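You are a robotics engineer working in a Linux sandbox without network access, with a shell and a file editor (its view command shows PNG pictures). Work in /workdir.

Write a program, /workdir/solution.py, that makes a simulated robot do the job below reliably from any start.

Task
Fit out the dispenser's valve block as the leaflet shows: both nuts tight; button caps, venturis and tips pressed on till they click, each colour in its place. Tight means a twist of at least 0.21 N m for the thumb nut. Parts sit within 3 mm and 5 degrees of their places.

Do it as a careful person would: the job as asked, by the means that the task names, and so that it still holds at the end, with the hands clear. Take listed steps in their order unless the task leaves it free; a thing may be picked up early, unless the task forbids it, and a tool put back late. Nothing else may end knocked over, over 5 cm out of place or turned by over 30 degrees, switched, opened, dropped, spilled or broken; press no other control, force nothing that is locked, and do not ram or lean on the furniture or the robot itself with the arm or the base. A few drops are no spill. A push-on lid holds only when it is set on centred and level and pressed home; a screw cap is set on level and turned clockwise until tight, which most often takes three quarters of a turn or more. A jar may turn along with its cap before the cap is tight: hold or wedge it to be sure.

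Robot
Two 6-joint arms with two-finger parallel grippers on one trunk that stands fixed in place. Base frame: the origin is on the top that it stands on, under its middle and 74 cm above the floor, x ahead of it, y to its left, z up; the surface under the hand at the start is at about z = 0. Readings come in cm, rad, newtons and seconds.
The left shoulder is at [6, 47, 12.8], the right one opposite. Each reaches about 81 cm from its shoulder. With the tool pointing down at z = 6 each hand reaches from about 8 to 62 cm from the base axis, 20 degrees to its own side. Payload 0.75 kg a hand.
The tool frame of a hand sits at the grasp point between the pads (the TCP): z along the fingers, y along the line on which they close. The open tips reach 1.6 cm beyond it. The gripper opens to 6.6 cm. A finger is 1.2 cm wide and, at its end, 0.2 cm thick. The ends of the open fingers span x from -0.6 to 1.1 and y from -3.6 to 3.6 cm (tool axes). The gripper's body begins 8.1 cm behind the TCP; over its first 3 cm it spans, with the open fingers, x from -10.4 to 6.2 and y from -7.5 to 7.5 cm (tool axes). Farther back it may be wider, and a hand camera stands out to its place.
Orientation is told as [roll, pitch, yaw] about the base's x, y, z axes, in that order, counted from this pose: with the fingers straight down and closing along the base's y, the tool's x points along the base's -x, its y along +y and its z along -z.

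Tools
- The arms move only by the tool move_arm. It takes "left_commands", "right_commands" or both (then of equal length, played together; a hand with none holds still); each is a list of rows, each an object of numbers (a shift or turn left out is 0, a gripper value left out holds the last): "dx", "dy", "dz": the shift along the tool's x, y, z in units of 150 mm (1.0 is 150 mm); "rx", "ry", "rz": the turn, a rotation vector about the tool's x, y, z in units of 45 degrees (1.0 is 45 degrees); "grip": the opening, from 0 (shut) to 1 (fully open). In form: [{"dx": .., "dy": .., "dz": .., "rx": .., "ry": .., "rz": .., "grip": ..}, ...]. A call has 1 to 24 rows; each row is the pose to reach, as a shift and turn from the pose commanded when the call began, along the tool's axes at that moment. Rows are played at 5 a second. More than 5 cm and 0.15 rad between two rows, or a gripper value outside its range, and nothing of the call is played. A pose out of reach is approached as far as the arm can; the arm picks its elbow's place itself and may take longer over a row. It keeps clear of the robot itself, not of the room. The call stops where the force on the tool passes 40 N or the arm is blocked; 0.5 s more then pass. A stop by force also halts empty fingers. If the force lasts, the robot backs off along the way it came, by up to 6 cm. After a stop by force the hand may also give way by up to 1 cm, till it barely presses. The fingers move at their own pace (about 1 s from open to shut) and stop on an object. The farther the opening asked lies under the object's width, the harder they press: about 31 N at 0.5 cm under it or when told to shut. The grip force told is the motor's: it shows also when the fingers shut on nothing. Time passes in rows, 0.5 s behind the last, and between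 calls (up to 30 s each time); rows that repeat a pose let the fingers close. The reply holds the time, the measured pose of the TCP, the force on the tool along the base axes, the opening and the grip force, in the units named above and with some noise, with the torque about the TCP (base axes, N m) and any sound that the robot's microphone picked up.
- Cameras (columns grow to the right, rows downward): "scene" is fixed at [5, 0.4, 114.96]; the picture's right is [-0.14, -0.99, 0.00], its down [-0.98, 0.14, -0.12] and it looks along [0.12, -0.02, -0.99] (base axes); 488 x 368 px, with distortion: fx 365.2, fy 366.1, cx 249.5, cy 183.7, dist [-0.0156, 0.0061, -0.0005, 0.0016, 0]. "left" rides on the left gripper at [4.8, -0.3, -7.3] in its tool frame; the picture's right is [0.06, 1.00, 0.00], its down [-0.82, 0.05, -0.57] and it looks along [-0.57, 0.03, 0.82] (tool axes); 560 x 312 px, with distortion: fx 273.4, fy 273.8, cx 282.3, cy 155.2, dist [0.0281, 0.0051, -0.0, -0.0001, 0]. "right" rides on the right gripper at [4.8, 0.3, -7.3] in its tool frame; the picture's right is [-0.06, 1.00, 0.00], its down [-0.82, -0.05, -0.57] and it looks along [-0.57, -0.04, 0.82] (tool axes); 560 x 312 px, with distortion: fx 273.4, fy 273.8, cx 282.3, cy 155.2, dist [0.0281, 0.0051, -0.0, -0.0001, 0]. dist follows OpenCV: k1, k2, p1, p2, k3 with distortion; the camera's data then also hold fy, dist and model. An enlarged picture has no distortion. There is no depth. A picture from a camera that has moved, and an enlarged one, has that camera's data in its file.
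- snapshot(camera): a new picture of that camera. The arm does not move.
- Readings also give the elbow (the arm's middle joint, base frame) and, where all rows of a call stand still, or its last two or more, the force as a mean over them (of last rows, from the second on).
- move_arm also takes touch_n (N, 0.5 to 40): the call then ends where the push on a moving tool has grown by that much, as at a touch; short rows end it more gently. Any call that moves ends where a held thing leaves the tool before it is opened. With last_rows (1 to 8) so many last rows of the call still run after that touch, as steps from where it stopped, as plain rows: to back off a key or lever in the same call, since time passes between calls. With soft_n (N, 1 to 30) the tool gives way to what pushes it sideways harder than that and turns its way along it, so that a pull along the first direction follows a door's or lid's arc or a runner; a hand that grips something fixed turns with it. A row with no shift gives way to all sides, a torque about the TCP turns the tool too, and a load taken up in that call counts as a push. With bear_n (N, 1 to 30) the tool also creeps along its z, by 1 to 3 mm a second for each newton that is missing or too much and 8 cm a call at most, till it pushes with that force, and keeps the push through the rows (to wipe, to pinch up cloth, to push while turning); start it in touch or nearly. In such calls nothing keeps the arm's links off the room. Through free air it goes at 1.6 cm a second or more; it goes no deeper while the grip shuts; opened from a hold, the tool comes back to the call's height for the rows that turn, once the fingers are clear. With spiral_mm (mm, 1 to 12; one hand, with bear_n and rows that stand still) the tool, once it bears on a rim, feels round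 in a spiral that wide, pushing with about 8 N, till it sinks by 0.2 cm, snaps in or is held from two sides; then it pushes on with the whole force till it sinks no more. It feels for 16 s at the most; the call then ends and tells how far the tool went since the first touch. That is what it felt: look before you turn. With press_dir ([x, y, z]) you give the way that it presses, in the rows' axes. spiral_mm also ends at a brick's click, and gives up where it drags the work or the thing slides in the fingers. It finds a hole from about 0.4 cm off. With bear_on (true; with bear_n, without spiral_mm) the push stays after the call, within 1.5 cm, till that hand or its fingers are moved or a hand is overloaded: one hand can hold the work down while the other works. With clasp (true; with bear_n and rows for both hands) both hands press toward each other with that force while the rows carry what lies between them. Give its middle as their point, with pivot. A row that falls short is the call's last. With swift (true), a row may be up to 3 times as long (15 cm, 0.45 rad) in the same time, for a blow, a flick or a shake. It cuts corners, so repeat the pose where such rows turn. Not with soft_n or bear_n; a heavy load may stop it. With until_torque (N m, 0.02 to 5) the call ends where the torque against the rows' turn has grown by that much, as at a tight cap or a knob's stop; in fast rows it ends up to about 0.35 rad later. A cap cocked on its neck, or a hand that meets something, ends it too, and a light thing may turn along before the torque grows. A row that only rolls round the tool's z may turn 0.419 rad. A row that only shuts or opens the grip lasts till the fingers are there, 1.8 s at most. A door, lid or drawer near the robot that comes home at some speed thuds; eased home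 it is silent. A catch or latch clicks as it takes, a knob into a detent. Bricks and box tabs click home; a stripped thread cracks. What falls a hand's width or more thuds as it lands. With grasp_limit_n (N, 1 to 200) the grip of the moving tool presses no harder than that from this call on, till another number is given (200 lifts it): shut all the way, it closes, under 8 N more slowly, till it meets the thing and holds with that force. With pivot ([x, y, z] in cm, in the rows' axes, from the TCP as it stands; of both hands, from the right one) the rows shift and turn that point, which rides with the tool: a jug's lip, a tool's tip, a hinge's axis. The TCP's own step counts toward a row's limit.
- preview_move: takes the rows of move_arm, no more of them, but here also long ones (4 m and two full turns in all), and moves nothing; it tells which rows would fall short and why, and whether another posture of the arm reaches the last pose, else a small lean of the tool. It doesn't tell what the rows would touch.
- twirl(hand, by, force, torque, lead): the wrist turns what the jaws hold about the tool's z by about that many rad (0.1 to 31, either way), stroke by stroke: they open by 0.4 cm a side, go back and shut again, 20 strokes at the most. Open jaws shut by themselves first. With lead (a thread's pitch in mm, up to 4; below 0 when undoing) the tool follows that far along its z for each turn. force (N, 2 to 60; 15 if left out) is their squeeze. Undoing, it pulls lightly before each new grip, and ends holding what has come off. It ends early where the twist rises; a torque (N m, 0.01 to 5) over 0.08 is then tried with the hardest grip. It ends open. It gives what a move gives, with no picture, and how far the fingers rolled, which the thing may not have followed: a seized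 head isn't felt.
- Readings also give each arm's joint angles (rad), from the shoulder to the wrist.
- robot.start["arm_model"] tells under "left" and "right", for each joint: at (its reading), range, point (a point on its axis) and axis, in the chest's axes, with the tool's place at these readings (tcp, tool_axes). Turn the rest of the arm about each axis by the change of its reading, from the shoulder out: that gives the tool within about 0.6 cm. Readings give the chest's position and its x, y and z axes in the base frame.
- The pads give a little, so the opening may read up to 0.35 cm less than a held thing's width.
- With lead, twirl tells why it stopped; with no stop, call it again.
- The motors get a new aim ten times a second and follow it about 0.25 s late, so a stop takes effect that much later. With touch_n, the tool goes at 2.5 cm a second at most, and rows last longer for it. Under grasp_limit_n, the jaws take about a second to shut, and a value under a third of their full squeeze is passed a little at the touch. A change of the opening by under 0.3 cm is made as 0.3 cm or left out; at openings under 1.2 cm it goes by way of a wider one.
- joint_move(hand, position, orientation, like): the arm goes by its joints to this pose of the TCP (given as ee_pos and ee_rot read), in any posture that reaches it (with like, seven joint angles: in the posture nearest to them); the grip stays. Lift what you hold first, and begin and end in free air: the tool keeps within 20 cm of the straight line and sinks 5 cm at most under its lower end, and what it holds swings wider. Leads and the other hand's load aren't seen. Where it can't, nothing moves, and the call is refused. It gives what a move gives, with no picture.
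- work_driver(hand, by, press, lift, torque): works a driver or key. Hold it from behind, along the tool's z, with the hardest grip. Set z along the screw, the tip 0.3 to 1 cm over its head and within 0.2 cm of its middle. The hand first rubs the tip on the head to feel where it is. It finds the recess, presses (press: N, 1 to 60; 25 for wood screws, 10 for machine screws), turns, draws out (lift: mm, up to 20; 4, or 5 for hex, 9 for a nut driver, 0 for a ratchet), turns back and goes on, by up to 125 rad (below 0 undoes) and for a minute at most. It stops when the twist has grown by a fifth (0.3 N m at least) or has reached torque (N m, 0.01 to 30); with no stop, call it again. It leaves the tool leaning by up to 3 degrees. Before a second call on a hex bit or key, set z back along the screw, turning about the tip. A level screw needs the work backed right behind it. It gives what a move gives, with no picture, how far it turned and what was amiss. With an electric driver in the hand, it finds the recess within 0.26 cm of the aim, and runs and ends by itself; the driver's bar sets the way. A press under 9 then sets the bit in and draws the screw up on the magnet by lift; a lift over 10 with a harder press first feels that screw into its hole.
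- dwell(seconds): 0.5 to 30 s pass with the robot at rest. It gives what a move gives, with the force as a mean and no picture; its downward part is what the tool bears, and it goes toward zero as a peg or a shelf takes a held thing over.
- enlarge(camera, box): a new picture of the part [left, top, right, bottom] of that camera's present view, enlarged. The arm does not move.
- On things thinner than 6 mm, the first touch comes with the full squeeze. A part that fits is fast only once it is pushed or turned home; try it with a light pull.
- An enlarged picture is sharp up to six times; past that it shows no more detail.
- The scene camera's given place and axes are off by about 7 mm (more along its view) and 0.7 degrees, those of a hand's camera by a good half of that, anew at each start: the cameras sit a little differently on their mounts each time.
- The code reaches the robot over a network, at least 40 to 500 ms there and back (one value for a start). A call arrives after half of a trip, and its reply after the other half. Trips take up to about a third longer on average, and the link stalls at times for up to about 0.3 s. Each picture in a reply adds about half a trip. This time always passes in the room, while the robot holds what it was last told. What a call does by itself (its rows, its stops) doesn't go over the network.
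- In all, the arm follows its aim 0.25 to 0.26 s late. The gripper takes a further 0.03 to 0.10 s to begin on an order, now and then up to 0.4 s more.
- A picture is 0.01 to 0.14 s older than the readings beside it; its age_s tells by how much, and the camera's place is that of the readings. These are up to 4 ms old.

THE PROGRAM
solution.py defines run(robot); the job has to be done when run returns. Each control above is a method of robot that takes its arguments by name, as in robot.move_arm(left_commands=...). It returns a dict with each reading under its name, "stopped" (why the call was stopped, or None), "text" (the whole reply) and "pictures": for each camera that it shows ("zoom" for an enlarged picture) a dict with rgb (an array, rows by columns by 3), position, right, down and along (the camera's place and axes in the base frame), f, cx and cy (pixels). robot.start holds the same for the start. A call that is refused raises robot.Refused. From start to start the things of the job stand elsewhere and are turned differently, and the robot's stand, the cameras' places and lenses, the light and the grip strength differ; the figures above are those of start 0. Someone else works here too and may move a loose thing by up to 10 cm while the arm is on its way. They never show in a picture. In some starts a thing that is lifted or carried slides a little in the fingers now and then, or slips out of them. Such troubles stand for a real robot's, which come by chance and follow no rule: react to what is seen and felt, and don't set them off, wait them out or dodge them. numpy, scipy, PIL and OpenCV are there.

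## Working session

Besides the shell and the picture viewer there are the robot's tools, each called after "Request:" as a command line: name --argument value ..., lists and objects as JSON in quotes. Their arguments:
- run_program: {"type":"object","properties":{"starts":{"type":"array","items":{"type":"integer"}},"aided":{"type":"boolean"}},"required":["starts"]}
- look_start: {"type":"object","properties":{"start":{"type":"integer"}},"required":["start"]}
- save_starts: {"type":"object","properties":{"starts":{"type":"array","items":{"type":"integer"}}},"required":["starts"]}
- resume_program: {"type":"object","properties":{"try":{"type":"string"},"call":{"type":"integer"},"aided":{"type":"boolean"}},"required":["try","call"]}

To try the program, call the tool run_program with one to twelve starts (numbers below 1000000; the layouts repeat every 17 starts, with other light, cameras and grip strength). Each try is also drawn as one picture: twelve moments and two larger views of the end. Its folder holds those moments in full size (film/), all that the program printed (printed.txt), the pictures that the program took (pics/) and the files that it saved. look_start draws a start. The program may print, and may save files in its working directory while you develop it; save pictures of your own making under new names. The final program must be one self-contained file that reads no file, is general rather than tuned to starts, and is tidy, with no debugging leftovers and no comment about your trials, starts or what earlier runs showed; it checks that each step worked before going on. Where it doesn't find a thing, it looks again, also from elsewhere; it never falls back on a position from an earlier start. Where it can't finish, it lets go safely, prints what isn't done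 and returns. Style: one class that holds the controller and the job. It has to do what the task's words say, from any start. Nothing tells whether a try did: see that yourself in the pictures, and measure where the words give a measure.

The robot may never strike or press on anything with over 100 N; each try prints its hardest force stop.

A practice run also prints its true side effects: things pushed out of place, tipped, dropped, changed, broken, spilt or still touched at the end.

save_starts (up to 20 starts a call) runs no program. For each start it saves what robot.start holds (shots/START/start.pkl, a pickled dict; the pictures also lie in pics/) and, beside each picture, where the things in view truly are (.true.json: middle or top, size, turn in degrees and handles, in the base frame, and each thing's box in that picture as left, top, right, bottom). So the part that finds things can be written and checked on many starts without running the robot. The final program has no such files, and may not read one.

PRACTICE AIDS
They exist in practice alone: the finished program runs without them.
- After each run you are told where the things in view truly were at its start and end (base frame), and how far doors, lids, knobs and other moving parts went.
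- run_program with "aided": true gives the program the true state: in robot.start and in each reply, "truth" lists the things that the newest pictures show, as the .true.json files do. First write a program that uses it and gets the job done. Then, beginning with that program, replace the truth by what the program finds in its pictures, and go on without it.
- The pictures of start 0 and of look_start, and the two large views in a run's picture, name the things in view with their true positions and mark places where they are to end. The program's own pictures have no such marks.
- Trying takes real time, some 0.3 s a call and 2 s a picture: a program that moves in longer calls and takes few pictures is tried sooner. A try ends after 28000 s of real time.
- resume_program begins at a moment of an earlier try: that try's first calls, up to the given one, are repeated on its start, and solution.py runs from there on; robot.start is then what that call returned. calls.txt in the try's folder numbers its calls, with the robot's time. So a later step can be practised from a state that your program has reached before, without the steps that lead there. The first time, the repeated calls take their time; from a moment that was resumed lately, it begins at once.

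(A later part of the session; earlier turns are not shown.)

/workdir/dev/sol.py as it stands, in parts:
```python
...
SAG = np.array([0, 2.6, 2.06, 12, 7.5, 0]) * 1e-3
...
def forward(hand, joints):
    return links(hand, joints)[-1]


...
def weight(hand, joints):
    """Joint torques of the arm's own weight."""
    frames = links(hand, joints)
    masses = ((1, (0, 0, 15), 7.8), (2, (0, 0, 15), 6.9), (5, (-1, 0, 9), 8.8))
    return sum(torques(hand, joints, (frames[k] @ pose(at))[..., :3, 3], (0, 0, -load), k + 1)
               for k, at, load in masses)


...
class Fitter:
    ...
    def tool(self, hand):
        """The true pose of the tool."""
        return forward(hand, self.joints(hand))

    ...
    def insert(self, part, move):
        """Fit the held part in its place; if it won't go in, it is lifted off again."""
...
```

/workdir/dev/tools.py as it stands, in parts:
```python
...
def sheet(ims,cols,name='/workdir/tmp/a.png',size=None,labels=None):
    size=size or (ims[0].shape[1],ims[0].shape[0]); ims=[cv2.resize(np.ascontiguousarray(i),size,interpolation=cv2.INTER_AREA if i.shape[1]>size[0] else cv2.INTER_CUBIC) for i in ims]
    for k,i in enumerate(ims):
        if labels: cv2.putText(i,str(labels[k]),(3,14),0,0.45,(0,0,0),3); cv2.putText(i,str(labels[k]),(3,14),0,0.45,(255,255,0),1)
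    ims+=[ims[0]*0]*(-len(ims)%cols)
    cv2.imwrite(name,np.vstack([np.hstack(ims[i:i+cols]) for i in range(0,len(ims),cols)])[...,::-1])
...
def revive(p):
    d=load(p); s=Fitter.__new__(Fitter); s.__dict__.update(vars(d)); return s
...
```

```bash
cd /workdir; cp dev/sol.py dev/sol_v1.py; tail -n +221 runs/024_start0/log.txt | grep -v ' block \|revise - \[\] + \[\]\|nudge' | cut -c1-150
```

```text
[472 1064]  on seat 0.8 158 0.05
[472 1064] STEP END cap True
[472 1064] STEP venturi
[472 1064] checkpoint venturi real 510
[472 1064] EXAMINE venturi/black[61.7 25.1  1.1]L-120:0.85
[476 1074]  identify True venturi/black[61.8 24.9  1. ]L-118:0.85 [ 0.1 -0.1 -0.1] [0.92, 0.91, 0.92, 0.48, 0.44, 0.47]
[476 1074] PLAN venturi/black[61.8 24.9  1. ]L-118:0.85 left 6.5 15 15 open 6.6 [14.02 12.02  1.14] [0.71 0.71 0.  ] None 0.3s
[483 1086] take held [0.8] [-0.02  0.04 -0.07] w 5.49 30.6 [6.0, -2.4, -1.5]
[487 1095]  in hand [0.9] [-0.02  0.08 -0.02] [-0.08 -0.02  0.08] w 5.49
[491 1102]  let go [-0.2, -1.3, 8.4] [14.01 12.    1.19] [40.25 40.36 -0.07]
[493 1102] put loose False [0.5] [-0.02 -0.02  0.  ]
[493 1102] EXAMINE venturi/black[16.  14.   1.1]L45:0.85
[497 1109]  identify False venturi/black[16.  14.   1.1]L45:0.85 [0. 0. 0.] [0.4, 0.36, 0.53, 0.38, 0.37, 0.37]
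[497 1109] EXAMINE venturi/black[16.  14.   1.1]L45:0.85
[500 1113]  identify False venturi/black[16.  14.   1.1]L45:0.85 [0. 0. 0.] [0.38, 0.35, 0.36, 0.37, 0.28, 0.36]
[500 1113] EXAMINE venturi/black[16.  14.   1.1]L45:0.85
[503 1117]  identify False venturi/black[16.  14.   1.1]L45:0.85 [0. 0. 0.] [0.45, 0.43, 0.5, 0.35, 0.46, 0.37]
[503 1117] SURVEY () {'place': array([15.98, 13.98,  1.14]), 'radius': 13}
[509 1125] revise - [] + ['venturi/black[15.6 14.5  1.1]L45:0.84']
[509 1125] surveyed 2 True 11
[509 1125] EXAMINE venturi/black[15.6 14.5  1.1]L45:0.84
[512 1130]  identify True venturi/black[15.5 14.4  1.2]L45:0.84 [-0.08 -0.03  0.03] [0.89, 0.89, 0.89, 0.44, 0.45, 0.49]
[512 1130] PLAN venturi/black[15.5 14.4  1.2]L45:0.84 left 2.4 53 38 open 3.6 [28.08  3.24  4.02] [0. 0. 1.] 0 0.3s
[520 1146] take held [0.89] [ 0.07 -0.01  0.01] w 2.14 31.2 [0.3, -0.8, -2.6]
[524 1153]  in hand [0.88] [ 0.09 -0.05 -0.09] [0.01 0.49 0.01] w 2.14
[530 1159]  in hand [0.9] [ 0.01  0.   -0.01] [-0.05  0.05 -0.04] w 2.14
[533 1164]  push 6 [ 0.1  -0.09  0.29] [-1.1, -1.1, 8.5] 2.14
[534 1166]  push 10 [ 0.1  -0.08  0.28] [0.3, -0.3, 12.0] 2.14
[535 1167]  push 14 [ 0.11 -0.08  0.28] [0.0, -1.9, 16.4] 2.14
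[536 1168] TEXT move_arm None heard: snap
[536 1168]  push 18 [ 0.07 -0.05  0.19] [2.1, -3.5, 17.8] 2.14
[536 1168] enter True 0.19
[539 1173]  let go [2.1, -3.5, 17.8] [28.08  3.15  4.25] [-0.07  0.38 57.  ]
[541 1173]  on seat 0.83 155 0.35
[541 1173] EXAMINE venturi/black[53.7 18.8  1.1]L30:0.83
[544 1177]  identify True venturi/black[53.6 18.9  1.1]L34:0.83 [-0.09  0.04 -0.07] [0.88, 0.88, 0.88, 0.48, 0.49, 0.47]
[544 1177] PLAN venturi/black[53.6 18.9  1.1]L34:0.83 left 7.0 23 23 open 3.6 [17.98 -8.02  1.14] [-0.71 -0.71  0.  ] None 0.3s
[550 1187] take held [0.86] [-0.   -0.   -0.03] w 2.15 31.2 [-0.2, 0.1, -1.1]
[554 1197]  in hand [0.92] [-0.03 -0.03 -0.03] [-0.1  -0.16  0.21] w 2.15
[558 1204]  let go [-0.2, 1.3, -0.7] [18.1  -8.01  1.2 ] [-40.37 -40.24  -0.25]
[560 1204] put loose False [0.3] [0.12 0.01 0.  ]
[560 1204] EXAMINE venturi/black[ 16.1 -10.    1.1]L-135:0.83
[564 1213] revise - ['venturi/black[ 16.1 -10.    1.1]L-135:0.83'] + ['venturi/black[15.5 -9.2  1.1]L-135:0.78']
[564 1213]  identify True venturi/black[15.4 -9.2  1.2]L-135:0.78 [-0.08  0.08  0.02] [0.94, 0.94, 0.94, 0.45, 0.5, 0.49]
[564 1213] PLAN venturi/black[15.4 -9.2  1.2]L-135:0.78 right 4.7 8 7 open 3.6 [ 14.02 -28.02   1.14] [ 0.71 -0.71  0.  ] None 0.3s
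[570 1221] take held [0.93] [ 0.01 -0.01  0.01] w 2.14 31.0 [0.4, 0.2, -1.4]
[573 1226]  in hand [0.9] [-0.06  0.05 -0.02] [ 0.07  0.23 -0.36] w 2.14
[577 1232]  let go [-3.0, -4.5, 16.2] [ 13.95 -28.15   1.16] [ 40.76 -39.84   0.06]
[579 1232] put loose True [0.93] [-0.08 -0.1  -0.  ]
[579 1232] PLAN venturi/black[ 15.9 -30.1   1.1]L-44:0.78 right 2.1 53 38 open 3.6 [ 27.92 -16.56   4.02] [0. 0. 1.] 3 0.1s
[580 1236] TEXT move_arm None right hand out of reach, approached as far as the arm can: row 15 (row 15: the arm would meet the robot's body; short by
[580 1236] take loose [] [0. 0. 0.] w 3.54 0.0 [0.6, 0.4, 1.6]
[580 1236] EXAMINE venturi/black[ 15.9 -30.1   1.1]L-44:0.78
[585 1243]  identify True venturi/black[ 15.9 -30.1   1.1]L-44:0.78 [-0.01  0.02  0.  ] [0.93, 0.93, 0.93, 0.45, 0.46, 0.47]
[585 1243] PLAN venturi/black[ 15.9 -30.1   1.1]L-44:0.78 right 3.3 38 52 open 3.6 [ 16. -30.   0.] [0. 0. 1.] None 0.3s
[590 1252] TEXT move_arm None right hand out of reach, approached as far as the arm can: row 2 (row 2: the arm would meet the robot's body; short by 0
[592 1254] take loose [0.94] [0.   0.03 0.05] w 3.6 0.1 [-0.1, 0.0, -1.4]
[592 1254] EXAMINE venturi/black[ 15.9 -30.1   1.2]L-44:0.78
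[597 1259]  identify True tip/teal[ 24.4 -27.9   0.7]L-140:0.85 [-0.01  0.01 -0.  ] [0.97, 0.97, 0.97, 0.61, 0.54, 0.64]
[597 1259]  identify True venturi/black[ 15.9 -30.1   1.2]L-44:0.78 [ 0.01 -0.01 -0.02] [0.94, 0.94, 0.94, 0.49, 0.48, 0.49]
[597 1259] PLAN venturi/black[ 15.9 -30.1   1.2]L-44:0.78 right 4.9 0 0 open 3.6 [ 13.2  -30.     1.14] [1. 0. 0.] None 0.3s
[605 1272] take held [0.95] [ 0.03 -0.03 -0.  ] w 2.14 31.1 [0.8, -0.4, -1.2]
[608 1275]  in hand [0.94] [-0.01 -0.06 -0.01] [-0.02  0.04 -0.45] w 2.14
[612 1282]  let go [-1.9, -4.1, 16.0] [ 13.14 -30.08   1.17] [57.    0.29  0.18]
[614 1282] put loose True [0.93] [-0.03 -0.06  0.01]
[614 1282] PLAN venturi/black[ 16.  -30.1   1.1]L0:0.78 right 3.1 45 45 open 3.6 [ 16. -30.   0.] [0. 0. 1.] None 0.3s
[623 1298] take held [0.89] [-0.03  0.02  0.02] w 2.14 30.8 [-0.4, 0.4, -1.5]
[627 1307]  in hand [0.93] [ 0.06  0.05 -0.13] [0.02 0.93 0.02] w 2.14
[631 1314]  let go [0.3, -1.5, 17.4] [ 15.78 -30.05   0.2 ] [ 0.69  0.15 57.  ]
[633 1314] put loose True [0.8] [-0.19 -0.07  0.01]
[633 1314] PLAN venturi/black[ 15.8 -30.1   2.8]^:0.78 right 0.1 0 0 open 3.6 [ 27.92 -16.56   4.02] [0. 0. 1.] 3 0.1s
[641 1326] take held [0.87] [ 0.01 -0.02  0.01] w 2.16 31.6 [0.2, -0.2, -2.2]
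[644 1330]  in hand [0.75, 0.44, 0.65, 0.44, 0.4] [ 0.15  0.02 -0.18] [-1.03 -0.18  0.  ] w 2.16
[652 1339]  in hand [0.85] [-0.05  0.04  0.04] [-0.83 -0.15  0.01] w 2.16
[655 1344]  push 6 [0.01 0.06 0.3 ] [-0.4, -1.9, 9.6] 2.15
[656 1346]  push 10 [0.01 0.07 0.26] [-1.1, -1.8, 13.6] 2.15
[657 1347] TEXT move_arm None heard: snap
[657 1347]  push 14 [-0.01  0.02  0.16] [-0.1, -1.8, 20.5] 2.15
[657 1347] enter True 0.16
[660 1351]  let go [-0.1, -1.8, 20.5] [ 27.88 -16.56   4.17] [-0.21 -0.11 57.  ]
[662 1351]  on seat 0.75 149 0.22
[662 1351] EXAMINE venturi/black[36.4 13.8  1.1]L-15:0.75
[666 1359] revise - ['venturi/black[32.7 14.6  1.1]L165:0.50'] + ['strainer/pale[26.7 16.8  1.3]^:0.73']
[666 1359]  identify True venturi/black[36.2 13.7  1.1]L-21:0.75 [-0.23 -0.02 -0.02] [0.87, 0.47, 0.87, 0.45, 0.46, 0.47]
[666 1359] PLAN venturi/black[36.2 13.7  1.1]L-21:0.75 left 6.3 45 45 open 3.0 [16. 14.  0.] [0. 0. 1.] None 0.3s
[673 1372] take held [0.74] [-0.22 -0.02 -0.07] w 2.13 30.8 [-1.3, 1.1, -1.3]
[678 1384]  in hand [0.9] [ 0.3   0.   -0.26] [-0.04  0.53 -0.04] w 2.15
[682 1390]  let go [0.0, -0.9, 6.0] [16.18 13.73  0.2 ] [ 0.15  0.35 57.  ]
[684 1390] put loose True [0.79] [ 0.17 -0.2   0.04]
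[684 1390] PLAN venturi/black[16.2 13.8  2.8]^:0.75 left 0.4 8 8 open 3.6 [28.02 -3.36  4.02] [0. 0. 1.] 1 0.1s
[691 1400] take held [0.94] [0.04 0.   0.04] w 2.14 31.0 [-0.1, 1.7, -1.6]
[694 1404]  in hand [0.84] [ 0.07 -0.01 -0.11] [ 0.31 -0.59  0.04] w 2.14
[697 1406]  in hand [0.84] [-0.01  0.    0.01] [-0.02  0.01 -0.  ] w 2.14
[699 1410]  push 5 [ 0.01 -0.1   1.  ] [-4.0, 8.6, 9.2] 2.14
[699 1410] enter False 1.5
[700 1412] PLAN venturi/black[16.2 13.8  2.9]^:0.75 left 0.1 8 8 open 2.3 [28.02 -3.36  4.02] [0. 0. 1.] 1 0.0s
[703 1413]  in hand [0.87] [ 0.01 -0.   -0.02] [ 0.05 -0.06  0.01] w 2.14
[705 1417]  push 5 [ 0.01 -0.05  1.04] [-1.1, 1.9, 13.6] 2.14
[705 1417] enter False 1.54
[706 1418] PLAN venturi/black[16.2 13.8  2.9]^:0.75 left 0.1 8 8 open 2.3 [28.02 -3.36  4.02] [0. 0. 1.] 1 0.0s
[709 1420]  in hand [0.83] [-0.01  0.    0.01] [-0.09 -0.   -0.01] w 2.14
[714 1425]  in hand [0.87] [-0.   -0.    0.01] [0.04 0.09 0.01] w 2.14
[716 1428]  push 5 [ 0.13 -0.1   1.13] [-2.0, 4.0, 13.0] 2.14
[716 1428] enter False 1.63
[717 1430] PLAN venturi/black[16.2 13.8  2.9]^:0.75 left 0.1 8 8 open 2.3 [28.02 -3.36  4.02] [0. 0. 1.] 1 0.0s
[720 1432]  in hand [0.87] [ 0. -0.  0.] [0.03 0.08 0.  ] w 2.14
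[725 1436]  in hand [0.82] [ 0.02 -0.02 -0.02] [0.31 0.19 0.04] w 2.14
[727 1440]  push 5 [-0.01 -0.08  1.04] [0.2, -0.2, 13.8] 2.14
[727 1440] enter False 1.54
[728 1442] PLAN venturi/black[16.2 13.8  2.9]^:0.75 left 2.2 8 8 open 2.3 [16. 14.  0.] [0. 0. 1.] None 0.1s
[731 1446]  in hand [0.88] [-0.06  0.03  0.24] [-0.47 -0.07 -0.06] w 2.14
[735 1452]  let go [-0.2, 2.2, 8.3] [16.02 13.88  0.16] [-0.02  0.34 57.  ]
[737 1452] put loose True [0.96] [ 0.01 -0.12  0.05]
[737 1452] PLAN venturi/black[16.  13.9  2.9]^:0.75 left 0.4 7 8 open 3.6 [28.02 -3.36  4.02] [0. 0. 1.] 1 0.1s
[745 1462] take held [0.94] [-0.01 -0.02  0.04] w 2.14 31.6 [-1.2, -0.1, -1.5]
[748 1465]  in hand [0.87] [ 0.05 -0.06 -0.09] [ 0.38 -0.27  0.04] w 2.14
[757 1476]  in hand [0.88] [-0.01  0.01  0.01] [-0.1  -0.16 -0.01] w 2.14
[760 1481]  push 6 [ 0.04 -0.02  0.35] [-1.9, 4.6, 4.9] 2.14
[761 1482]  push 10 [ 0.04 -0.    0.34] [-1.0, 2.3, 11.3] 2.14
[762 1483]  push 14 [ 0.03 -0.02  0.33] [-0.9, 1.0, 15.8] 2.14
[763 1484] TEXT move_arm None heard: snap
[763 1484]  push 18 [-0.   -0.01  0.26] [-1.6, 2.6, 17.7] 2.14
[763 1484] enter True 0.26
[766 1489]  let go [-1.6, 2.6, 17.7] [28.03 -3.4   4.24] [-0.21  0.21 57.  ]
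[768 1489]  on seat 0.93 152 0.32
[768 1489] EXAMINE venturi/black[39.2 40.   1.1]L-15:0.71
[771 1494]  identify True venturi/black[39.2 40.1  1.1]L-19:0.71 [-0.05  0.19 -0.03] [0.93, 0.93, 0.93, 0.48, 0.37, 0.35]
[771 1494] PLAN venturi/black[39.2 40.1  1.1]L-19:0.71 left 3.4 45 45 open 3.6 [ 16. -20.   0.] [0. 0. 1.] None 0.3s
[779 1506] take held [0.93] [ 0.02  0.   -0.01] w 2.15 31.2 [1.4, -0.5, -0.8]
[783 1514]  in hand [0.9] [-0.03  0.03  0.05] [ 0.02  0.68 -0.02] w 2.14
[787 1521]  let go [-1.0, 4.1, 0.0] [ 16.04 -20.2    0.25] [ 0.32  0.38 57.  ]
[789 1521] put loose True [0.74] [ 0.02 -0.23  0.08]
[789 1521] PLAN venturi/black[ 16.  -20.2   2.9]^:0.71 right 0.2 8 8 open 3.6 [27.97 -9.96  4.02] [0. 0. 1.] 2 0.1s
[798 1537] take held [0.96] [-0.04  0.07 -0.  ] w 2.15 31.4 [-1.1, -0.8, -1.6]
[801 1541]  in hand [0.83] [ 0.12  0.04 -0.08] [-0.06 -0.37 -0.02] w 2.15
[804 1543]  in hand [0.84] [ 0.06  0.05 -0.05] [-0.96  0.39 -0.14] w 2.15
[811 1550]  in hand [0.78, 0.55, 0.57, 0.48, 0.61] [0.01 0.01 0.  ] [-0.15  0.09 -0.02] w 2.15
[814 1555]  push 6 [-0.06  0.13  0.41] [-1.6, -1.7, 10.9] 2.15
[815 1557]  push 10 [-0.06  0.12  0.4 ] [0.0, 0.7, 14.9] 2.15
[816 1558] TEXT move_arm None heard: snap
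[816 1558]  push 14 [-0.08  0.09  0.29] [-1.1, -1.2, 19.8] 2.15
[816 1558] enter True 0.29
[819 1562]  let go [-1.1, -1.2, 19.8] [27.91 -9.85  4.3 ] [-0.18 -0.35 57.  ]
[821 1562]  on seat 0.82 143 0.28
[821 1562] STEP END venturi True
[821 1562] STEP tip
[821 1562] checkpoint tip real 722
[821 1562] EXAMINE tip/pink[ 26.7 -47.    0.8]L-17:0.90
[824 1567]  identify True tip/pink[ 26.7 -47.    0.8]L-17:0.90 [-0.    0.04 -0.  ] [0.9, 0.9, 0.9, 0.45, 0.47, 0.46]
[824 1567] PLAN tip/pink[ 26.7 -47.    0.8]L-17:0.90 right 4.0 8 8 open 2.8 [ 14.94 -22.94   0.75] [ 0.71 -0.71  0.  ] None 0.4s
[831 1577] take held [0.84] [-0.03 -0.    0.02] w 1.35 31.0 [0.2, -0.6, -1.8]
[834 1580]  in hand [0.86] [-0.02  0.03 -0.05] [-0.    0.08  0.03] w 1.35
[838 1587]  let go [-1.0, -2.4, 11.0] [ 15.09 -22.83   0.8 ] [ 40.28 -40.33  -0.04]
[840 1587] put loose True [0.82] [-0.17 -0.21  0.02]
[840 1587] PLAN tip/pink[ 15.8 -24.2   0.8]L-45:0.90 right 2.4 52 38 open 2.8 [ 24.62 -16.54   4.03] [0. 0. 1.] 3 0.4s
[847 1601] take held [0.88] [-0.04 -0.03  0.03] w 1.37 30.8 [-0.3, 1.0, -2.7]
[851 1607]  in hand [0.9] [-0.   -0.08 -0.12] [-0.38  0.25 -0.27] w 1.37
[856 1612]  in hand [0.88] [ 0.03  0.   -0.03] [-0.06  0.55 -0.04] w 1.37
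[857 1614] TEXT move_arm None heard: snap
[857 1614] enter True 0.25
[860 1618]  let go [-1.1, -1.2, 3.2] [ 24.62 -16.58   4.34] [-0.26 -0.18 57.  ]
[862 1618]  on seat 0.78 83 0.7
[862 1618] EXAMINE tip/teal[ 24.4 -27.9   0.7]L-140:0.85
[865 1622]  identify True tip/teal[ 24.4 -27.9   0.7]L-140:0.85 [-0.02 -0.   -0.01] [0.91, 0.92, 0.92, 0.44, 0.43, 0.51]
[865 1622] PLAN tip/teal[ 24.4 -27.9   0.7]L-140:0.85 right 4.6 0 0 open 2.8 [ 20.94 -28.94   0.75] [ 0.71 -0.71  0.  ] None 0.4s
[872 1633] take held [0.95] [0.02 0.   0.03] w 1.35 30.8 [0.4, 0.5, -1.0]
[875 1638]  in hand [0.89] [ 0.03  0.04 -0.  ] [ 0.    0.11 -0.45] w 1.35
[879 1644]  let go [-2.3, -2.1, 8.6] [ 20.91 -28.93   0.76] [ 40.04 -40.57   0.15]
[881 1644] put loose True [0.96] [-0.27 -0.21 -0.02]
[881 1644] PLAN tip/teal[ 21.7 -30.2   0.7]L-45:0.85 right 3.0 45 45 open 2.8 [ 22. -30.   0.] [0. 0. 1.] None 0.3s
[887 1654] take held [0.85] [-0.03  0.08  0.03] w 1.37 30.9 [1.0, 0.4, -0.9]
[891 1661]  in hand [0.88] [ 0.08  0.1  -0.14] [0.04 0.78 0.04] w 1.37
[895 1667]  let go [0.7, -0.6, 8.1] [ 21.94 -30.06   0.12] [ 0.36 -1.23 56.99]
[897 1667] put loose True [0.94] [-0.03 -0.05  0.  ]
[897 1667] PLAN tip/teal[ 22.  -30.    1.5]^:0.85 right 0.1 0 0 open 2.8 [24.67 -9.94  4.03] [0. 0. 1.] 2 0.1s
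[903 1676] take held [0.9] [-0.04 -0.02 -0.  ] w 1.35 31.1 [0.5, -0.1, -1.9]
[906 1680]  in hand [0.94] [ 0.06  0.12 -0.15] [ 0.21 -0.68 -0.  ] w 1.35
[911 1685]  in hand [0.92] [ 0.02  0.01 -0.04] [ 0.01 -0.04  0.  ] w 1.35
[913 1688]  push 6 [-0.05 -0.    0.64] [-1.0, -3.4, 13.8] 1.35
[914 1690] TEXT move_arm None heard: snap
[914 1690]  push 10 [-0.04 -0.03  0.28] [0.4, 0.5, 16.7] 1.35
[914 1690] enter True 0.28
[917 1694]  let go [0.4, 0.5, 16.7] [24.66 -9.95  4.27] [-0.22 -0.23 57.  ]
[919 1694]  on seat 0.85 87 0.04
[919 1694] EXAMINE tip/purple[ 40.3 -25.4   0.8]L-135:0.84
[922 1698]  identify True tip/purple[ 40.3 -25.4   0.7]L-141:0.84 [ 0.04 -0.01 -0.02] [0.87, 0.87, 0.87, 0.61, 0.61, 0.62]
[922 1698] PLAN tip/purple[ 40.3 -25.4   0.7]L-141:0.84 right 6.2 8 7 open 2.8 [ 14.94 -22.94   0.75] [ 0.71 -0.71  0.  ] None 0.3s
[928 1708] take held [0.88] [-0.05  0.03 -0.02] w 1.36 31.2 [-0.7, -0.5, -1.1]
[932 1714]  in hand [0.89] [ 0.02 -0.02 -0.  ] [ 0.07  0.51 -0.62] w 1.36
[936 1720]  let go [0.4, -2.9, 5.2] [ 14.94 -23.08   0.75] [ 40.29 -40.32   0.12]
[938 1720] put loose False [0.45] [-0.   -0.14  0.  ]
[938 1720] EXAMINE tip/purple[ 16.  -24.1   0.8]L-45:0.84
[941 1724]  identify False tip/purple[ 16.  -24.1   0.8]L-45:0.84 [0. 0. 0.] [0.4, 0.47, 0.46, 0.33, 0.3, 0.39]
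[941 1724] EXAMINE tip/purple[ 16.  -24.1   0.8]L-45:0.84
[944 1728]  identify False tip/purple[ 16.  -24.1   0.8]L-45:0.84 [0. 0. 0.] [0.42, 0.41, 0.53, 0.4, 0.4, 0.42]
[944 1728] EXAMINE tip/purple[ 16.  -24.1   0.8]L-45:0.84
[947 1732]  identify False tip/purple[ 16.  -24.1   0.8]L-45:0.84 [0. 0. 0.] [0.44, 0.42, 0.51, 0.35, 0.37, 0.29]
[947 1732] SURVEY () {'place': array([ 16.  , -24.14,   0.75]), 'radius': 13}
[953 1740] revise - [] + ['tip/purple[ 15.6 -24.5   0.8]L-45:0.90']
[953 1740] surveyed 2 True 5
[953 1740] EXAMINE tip/purple[ 15.6 -24.5   0.8]L-45:0.90
[956 1744]  identify True tip/purple[ 15.7 -24.5   0.8]L-45:0.90 [ 0.01 -0.02  0.  ] [0.84, 0.84, 0.84, 0.56, 0.57, 0.47]
[956 1744] PLAN tip/purple[ 15.7 -24.5   0.8]L-45:0.90 right 3.5 52 38 open 2.8 [ 16. -24.   0.] [0. 0. 1.] None 0.3s
[967 1764] take held [0.85] [-0.09  0.08  0.03] w 1.37 30.5 [-0.3, -0.3, -2.0]
[971 1772]  in hand [0.99] [ 0.11  0.08 -0.17] [0.23 1.02 0.17] w 1.37
[975 1779]  let go [0.5, -1.3, 8.9] [ 16.07 -23.81   0.17] [ 0.24 -0.46 57.  ]
[977 1779] put loose True [0.96] [0.11 0.2  0.  ]
[977 1779] PLAN tip/purple[ 16.1 -23.8   1.5]^:0.90 right 0.2 8 8 open 2.8 [24.72 -3.34  4.03] [0. 0. 1.] 1 0.1s
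[983 1788] take held [0.92] [ 0.06 -0.06 -0.  ] w 1.38 30.6 [0.4, 1.2, -1.3]
[986 1792]  in hand [0.92] [ 0.11 -0.01 -0.11] [-0.67 -0.35 -0.09] w 1.38
[991 1796]  in hand [0.9] [ 0.03  0.01 -0.06] [-0.38  0.09 -0.05] w 1.38
[993 1800]  push 6 [0.   0.05 0.63] [0.3, -0.8, 10.6] 1.38
[994 1801] TEXT move_arm None heard: snap
[994 1801]  push 10 [0.02 0.05 0.2 ] [-0.2, 0.8, 12.5] 1.38
[994 1801] enter True 0.2
[997 1805]  let go [-0.2, 0.8, 12.5] [24.74 -3.26  4.22] [-0.22 -0.16 57.  ]
[999 1805]  on seat 0.88 86 0.01
[999 1805] EXAMINE tip/orange[ 25.6 -54.2   0.8]L120:0.84
[1003 1812]  identify True tip/orange[ 25.4 -54.    0.8]L115:0.84 [-0.14  0.13  0.01] [0.92, 0.92, 0.92, 0.3, 0.44, 0.43]
[1003 1812] PLAN tip/orange[ 25.4 -54.    0.8]L115:0.84 right 6.2 0 0 open 2.8 [ 16.   -14.5    0.75] [-0. -1.  0.] None 0.3s
[1011 1824] take held [0.97] [ 0.03  0.   -0.01] w 1.36 31.5 [0.3, 0.0, -1.7]
[1015 1831]  in hand [0.96] [ 0.04  0.03 -0.01] [-0.   -0.05  0.2 ] w 1.36
[1019 1837]  let go [0.0, -1.0, 8.0] [ 16.08 -14.42   0.75] [ -0.09 -57.    -0.14]
[1021 1837] put loose True [0.96] [0.14 0.07 0.  ]
[1021 1837] PLAN tip/orange[ 16.1 -15.9   0.8]L-90:0.84 right 4.1 45 45 open 2.8 [ 16. -16.   0.] [0. 0. 1.] None 0.4s
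[1027 1846] take held [0.92] [ 0.    0.05 -0.02] w 1.36 30.6 [1.6, 0.8, -2.2]
[1031 1854]  in hand [0.86] [ 0.05 -0.03 -0.1 ] [-0.16  0.99 -0.16] w 1.36
[1035 1860]  let go [-1.5, -0.2, 5.8] [ 15.95 -15.89   0.12] [ 0.4  -0.55 57.  ]
[1037 1860] put loose True [0.97] [-0.19  0.09 -0.01]
[1037 1860] PLAN tip/orange[ 15.8 -15.9   1.5]^:0.84 right 0.4 15 15 open 2.8 [24.78  3.26  4.03] [0. 0. 1.] 0 0.1s
[1043 1869] take held [0.9] [ 0.03 -0.    0.  ] w 1.36 31.2 [-0.7, -0.7, -1.5]
[1046 1873]  in hand [0.94] [ 0.06  0.   -0.17] [-0.01  0.28 -0.  ] w 1.36
[1050 1876]  in hand [0.96] [ 0.01  0.01 -0.03] [-0.26 -0.1  -0.07] w 1.36
[1052 1880]  push 6 [0.06 0.07 0.55] [0.7, 2.8, 11.9] 1.36
[1053 1881] TEXT move_arm None heard: snap
[1053 1881]  push 10 [0.07 0.04 0.16] [2.0, 3.5, 11.0] 1.36
[1053 1881] enter True 0.16
[1056 1885]  let go [2.0, 3.5, 11.0] [24.85  3.3   4.22] [-0.06 -0.22 57.  ]
[1058 1885]  on seat 0.86 84 0.02
[1058 1885] STEP END tip True
[1059 1890] END real 879 [('cap', 0), ('cap', 1), ('cap', 2), ('cap', 3), ('nut', 0), ('nut', 1), ('plate', 0), ('strainer', 0), ('strainer', 1), ('st
```

```bash
cd /workdir && grep -n '^\[6[89]\|^\[7[0-6]' runs/024_start0/log.txt | grep 'block\|nudge' | cut -c1-120; cat > tmp/v1.py <<'E'
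import sys; sys.path.insert(0,'dev')
from tools import *
s=revive('024_start0/D.pkl')
S=[sh for sh in s.shots if sh.call in (696,697,703,724,725,731,756,757)]
for sh in S:
    T=[t for t in sh.truth if 'venturi' in t['name']]
    print(sh.call,[(t['centre'],t['yaw'],t['tilt']) for t in T], sh.tool[:3,3])
sheet([sh.rgb for sh in S],2,labels=[sh.call for sh in S])
E
python tmp/v1.py
```

```text
333:[689 1398]  nudge 0.12->0.07 in 1
336:[694 1404]  block 0.74 204 [-0.01 -0.02 -0.  ] [-0.08 -0.06 -0.02]
338:[697 1406]  block 0.7 175 [ 0.02 -0.02 -0.01] [ 0.06 -0.05 -0.05]
343:[703 1413]  block 0.73 181 [-0.01 -0.05 -0.03] [ 0.05 -0.02  0.05]
348:[709 1420]  block 0.72 189 [ 0.   -0.02 -0.01] [-0.09 -0.04 -0.01]
349:[712 1425]  nudge 0.10->0.05 in 2
351:[714 1425]  block 0.72 179 [-0.02 -0.03 -0.02] [-0.01 -0.02  0.03]
356:[720 1432]  block 0.74 177 [ 0.01  0.02 -0.02] [-0.01 -0.06 -0.02]
357:[723 1436]  nudge 0.14->0.07 in 2
359:[725 1436]  block 0.74 176 [-0.01 -0.04 -0.01] [-0.02 -0.03  0.02]
367:[743 1459]  nudge 0.12->0.07 in 2
370:[748 1465]  block 0.73 194 [-0.03  0.01  0.01] [-0.06 -0.04  0.02]
371:[755 1476]  nudge 0.12->0.08 in 6
373:[757 1476]  block 0.69 171 [-0.   -0.02 -0.02] [-0.01  0.    0.02]
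381:[768 1489]  block 0.73 223 [ 0.02 -0.01 -0.03] [ 0.03 -0.04  0.04]
696 [([38.1, 40.4, 1.2], 161.0, 90), ([27.2, -3.2, 8.3], -8.0, 0), ([27.2, -16.4, 6.9], 9.0, 0), ([27.2, 3.4, 6.9], 117.0, 0)] [28.611 -3.396  9.056]
697 [([38.1, 40.4, 1.2], 161.0, 90), ([27.2, -3.2, 8.3], -8.0, 0), ([27.2, -16.4, 6.9], 9.0, 0), ([27.2, 3.4, 6.9], 117.0, 0)] [28.611 -3.396  9.056]
703 [([38.1, 40.4, 1.2], 161.0, 90), ([27.2, -3.2, 8.6], -8.0, 1), ([27.2, -16.4, 6.9], 9.0, 0), ([27.2, 3.4, 6.9], 117.0, 0)] [28.58  -3.417  9.368]
724 [([38.1, 40.4, 1.2], 161.0, 90), ([27.3, -3.1, 8.4], -8.0, 1), ([27.2, -16.4, 6.9], 9.0, 0), ([27.2, 3.4, 6.9], 117.0, 0)] [28.661 -3.386  9.103]
725 [([38.1, 40.4, 1.2], 161.0, 90), ([27.3, -3.2, 8.4], -8.0, 1), ([27.2, -16.4, 6.9], 9.0, 0), ([27.2, 3.4, 6.9], 117.0, 0)] [28.661 -3.386  9.103]
731 [([38.1, 40.4, 1.2], 161.0, 90), ([15.1, 14.2, 3.6], 20.0, 0), ([27.2, -16.4, 6.9], 9.0, 0), ([27.2, 3.4, 6.9], 117.0, 0)] [16.481 14.288  4.562]
756 [([38.1, 40.4, 1.2], 161.0, 90), ([27.1, -3.2, 8.3], -11.0, 0), ([27.2, -16.4, 6.9], 9.0, 0), ([27.2, 3.4, 6.9], 117.0, 0)] [28.519 -3.398  9.102]
757 [([38.1, 40.4, 1.2], 161.0, 90), ([27.1, -3.2, 8.3], -11.0, 0), ([27.2, -16.4, 6.9], 9.0, 0), ([27.2, 3.4, 6.9], 117.0, 0)] [28.519 -3.398  9.102]
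```

View /workdir/tmp/a.png

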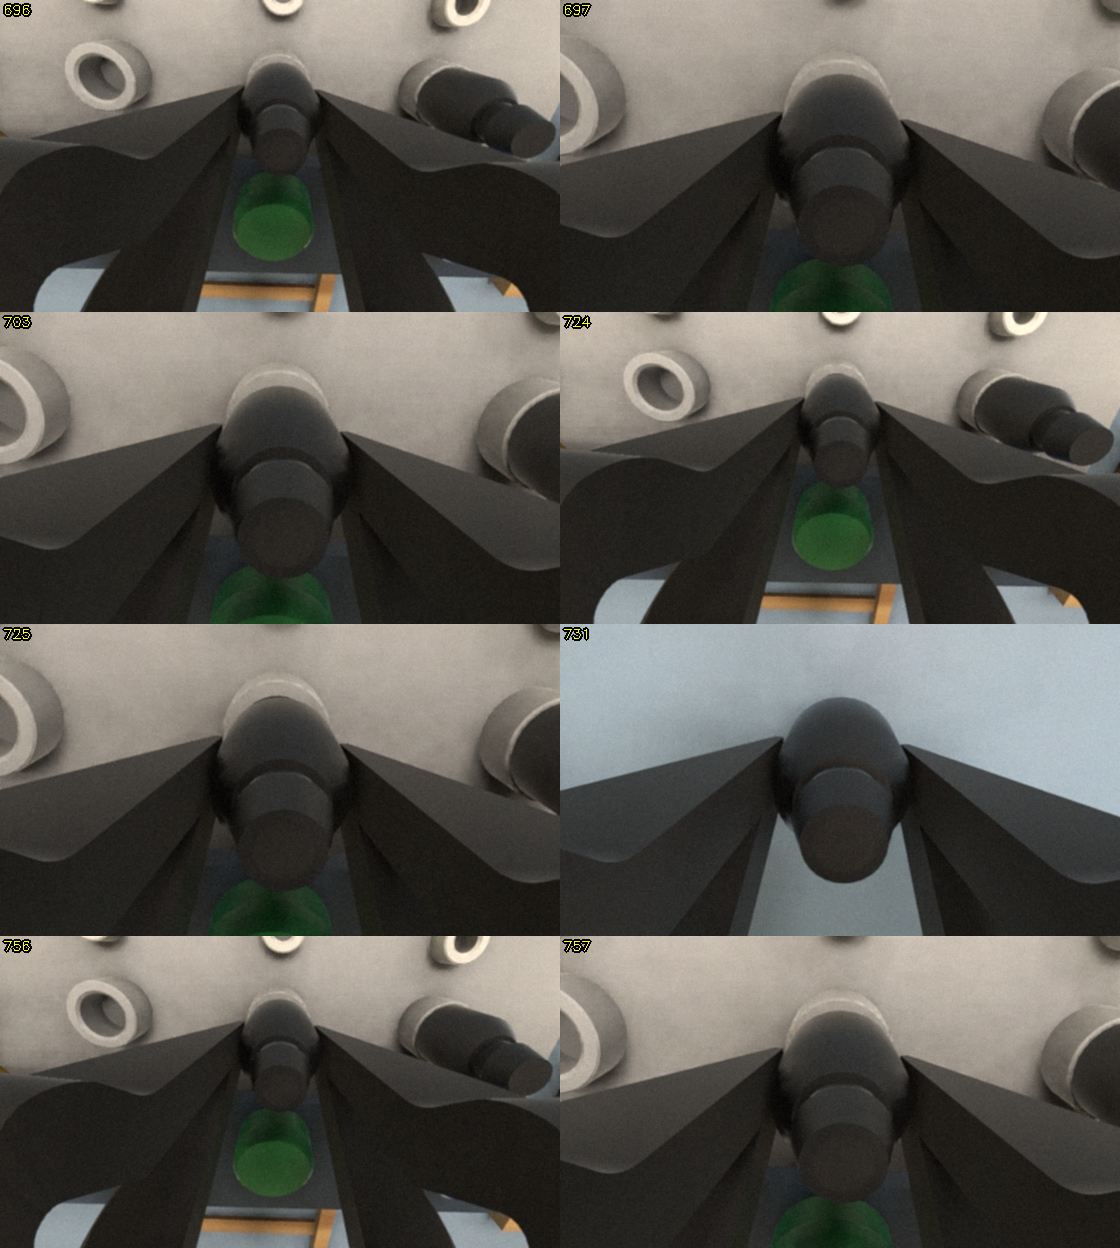

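```bash
cd /workdir && cat > tmp/v2.py <<'E'
import sys; sys.path.insert(0,'dev')
from tools import *
s=revive(sys.argv[1]+'/D.pkl'); lo,hi=map(int,sys.argv[2:4])
for e in s.log:
    if lo<=e['call']<=hi and 'hand' in e and 'q' in e:
        h=e['hand']; T=forward(h,e['q']+s.offset[h]); A=forward(h,e['commands'][-1]+s.offset[h]+SAG*weight(h,e['q']))
        print(e['call'],len(e['commands']),'tool',T[:3,3],'aim',A[:3,3],'F',e['reply'][h+'_contact_force'],'M',e['reply'][h+'_moment'],'q',e['q'].round(2))
E
python tmp/v2.py 024_start0 692 728; python tmp/v2.py 024_start0 755 764
```

```text
692 15 tool [28.561 -3.431 10.155] aim [28.516 -3.406  9.722] F [-4.6, 5.1, -2.3] M [-0.1, -0.12, -0.01] q [1.11 0.83 0.69 0.11 1.72 1.11]
695 5 tool [28.611 -3.396  9.056] aim [28.628 -3.425  9.277] F [0.6, 0.7, -0.5] M [-0.09, -0.01, 0.0] q [1.1  0.85 0.69 0.11 1.72 1.11]
698 7 tool [28.595 -3.437  8.932] aim [28.653 -3.425  7.99 ] F [1.5, -0.4, 10.4] M [0.16, 0.12, -0.05] q [1.1  0.83 0.73 0.11 1.69 1.1 ]
699 3 tool [28.594 -3.437  8.933] aim [28.622 -3.256  7.177] F [-4.0, 8.6, 9.2] M [-0.06, -0.02, -0.03] q [1.11 0.83 0.73 0.11 1.69 1.1 ]
700 5 tool [28.569 -3.348  9.535] aim [28.652 -3.425  9.587] F [0.3, -2.0, -0.7] M [0.03, 0.05, 0.0] q [1.1  0.85 0.68 0.11 1.74 1.11]
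701 5 tool [28.58  -3.417  9.368] aim [28.634 -3.408  9.594] F [-2.1, 3.0, -2.2] M [-0.1, -0.04, 0.04] q [1.1  0.85 0.69 0.11 1.73 1.11]
704 7 tool [28.604 -3.446  8.937] aim [28.634 -3.454  7.952] F [-0.4, 2.6, 6.8] M [0.14, 0.06, 0.01] q [1.1  0.84 0.72 0.12 1.7  1.1 ]
705 3 tool [28.594 -3.426  8.937] aim [28.603 -3.284  7.139] F [-1.1, 1.9, 13.6] M [0.09, 0.21, -0.04] q [1.1  0.84 0.72 0.12 1.7  1.1 ]
706 5 tool [28.678 -3.517  9.374] aim [28.632 -3.453  9.544] F [1.8, -2.2, -0.2] M [0.0, 0.04, -0.04] q [1.1  0.86 0.66 0.11 1.74 1.11]
707 5 tool [28.621 -3.428  9.59 ] aim [28.639 -3.404  9.573] F [-1.0, 0.8, -0.1] M [-0.01, -0.04, 0.01] q [1.1  0.85 0.68 0.12 1.73 1.11]
710 5 tool [28.641 -3.467  9.331] aim [28.59  -3.517  9.276] F [-2.3, 4.1, -2.4] M [-0.09, 0.0, 0.02] q [1.1  0.85 0.68 0.11 1.72 1.11]
711 4 tool [28.662 -3.527  9.366] aim [28.566 -3.519  9.249] F [0.3, 0.1, -0.5] M [-0.1, -0.06, 0.01] q [1.1  0.85 0.69 0.11 1.72 1.11]
712 4 tool [28.6   -3.497  9.269] aim [28.539 -3.506  9.212] F [-2.2, 4.5, -1.5] M [-0.07, -0.06, 0.03] q [1.1  0.85 0.68 0.12 1.73 1.11]
715 7 tool [28.645 -3.537  9.066] aim [28.516 -3.514  7.919] F [-2.2, 3.3, 6.6] M [-0.01, 0.05, -0.04] q [1.1  0.83 0.72 0.12 1.69 1.1 ]
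716 3 tool [28.635 -3.527  9.056] aim [28.486 -3.343  7.105] F [-2.0, 4.0, 13.0] M [0.07, 0.11, 0.01] q [1.1  0.83 0.72 0.12 1.69 1.1 ]
717 5 tool [28.608 -3.477  9.343] aim [28.517 -3.517  9.513] F [2.5, -5.9, 1.2] M [0.09, 0.03, -0.02] q [1.1  0.86 0.67 0.11 1.74 1.11]
718 5 tool [28.619 -3.407  9.423] aim [28.582 -3.398  9.528] F [1.2, -3.3, 0.2] M [0.02, 0.02, 0.01] q [1.1  0.85 0.67 0.11 1.74 1.11]
721 5 tool [28.61  -3.436  9.125] aim [28.696 -3.376  9.21 ] F [-1.9, 3.7, -0.8] M [-0.1, -0.06, 0.07] q [1.1  0.85 0.68 0.12 1.73 1.11]
722 4 tool [28.66  -3.396  9.113] aim [28.726 -3.367  9.234] F [-1.7, 2.0, -2.4] M [-0.09, -0.03, -0.01] q [1.1  0.85 0.68 0.11 1.73 1.11]
723 4 tool [28.661 -3.386  9.103] aim [28.743 -3.364  9.259] F [-2.2, 3.5, -2.3] M [-0.12, -0.04, 0.01] q [1.1  0.85 0.68 0.11 1.73 1.11]
726 7 tool [28.704 -3.436  8.945] aim [28.741 -3.408  7.944] F [-0.2, 0.1, 11.1] M [0.27, 0.16, -0.03] q [1.1  0.84 0.71 0.11 1.7  1.1 ]
727 3 tool [28.683 -3.436  8.945] aim [28.709 -3.24   7.131] F [0.2, -0.2, 13.8] M [0.21, 0.1, 0.0] q [1.1  0.84 0.71 0.11 1.7  1.1 ]
728 5 tool [28.698 -3.396  9.38 ] aim [28.741 -3.411  9.54 ] F [-1.8, 2.0, -1.8] M [-0.07, -0.05, 0.03] q [1.1  0.86 0.66 0.11 1.75 1.11]
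755 4 tool [28.519 -3.398  9.102] aim [28.488 -3.394  9.369] F [1.9, -4.3, -0.3] M [0.04, 0.02, -0.02] q [1.11 0.84 0.71 0.11 1.71 1.11]
758 7 tool [28.554 -3.415  8.476] aim [28.504 -3.428  8.055] F [1.5, 0.1, 0.6] M [0.12, 0.0, 0.01] q [1.11 0.84 0.74 0.11 1.68 1.11]
759 6 tool [28.585 -3.373  7.824] aim [28.503 -3.429  7.555] F [-1.2, 2.0, 0.4] M [-0.11, 0.0, 0.08] q [1.11 0.84 0.76 0.11 1.66 1.1 ]
760 3 tool [28.585 -3.393  7.824] aim [28.46  -3.215  6.58 ] F [-1.9, 4.6, 4.9] M [-0.12, -0.09, 0.01] q [1.11 0.84 0.75 0.11 1.66 1.1 ]
761 3 tool [28.585 -3.373  7.814] aim [28.427 -3.063  5.934] F [-1.0, 2.3, 11.3] M [-0.04, 0.03, 0.02] q [1.11 0.84 0.76 0.11 1.66 1.1 ]
762 3 tool [28.576 -3.383  7.806] aim [28.391 -2.904  5.291] F [-0.9, 1.0, 15.8] M [-0.04, 0.04, 0.02] q [1.11 0.83 0.76 0.11 1.66 1.1 ]
763 3 tool [28.544 -3.383  7.734] aim [28.35  -2.739  4.649] F [-1.6, 2.6, 17.7] M [-0.12, -0.02, -0.02] q [1.11 0.84 0.76 0.11 1.66 1.1 ]
764 2 tool [28.555 -3.393  7.714] aim [28.488 -3.43   7.811] F [0.8, -2.7, -3.8] M [-0.04, -0.07, -0.01] q [1.11 0.84 0.76 0.11 1.66 1.1 ]
```

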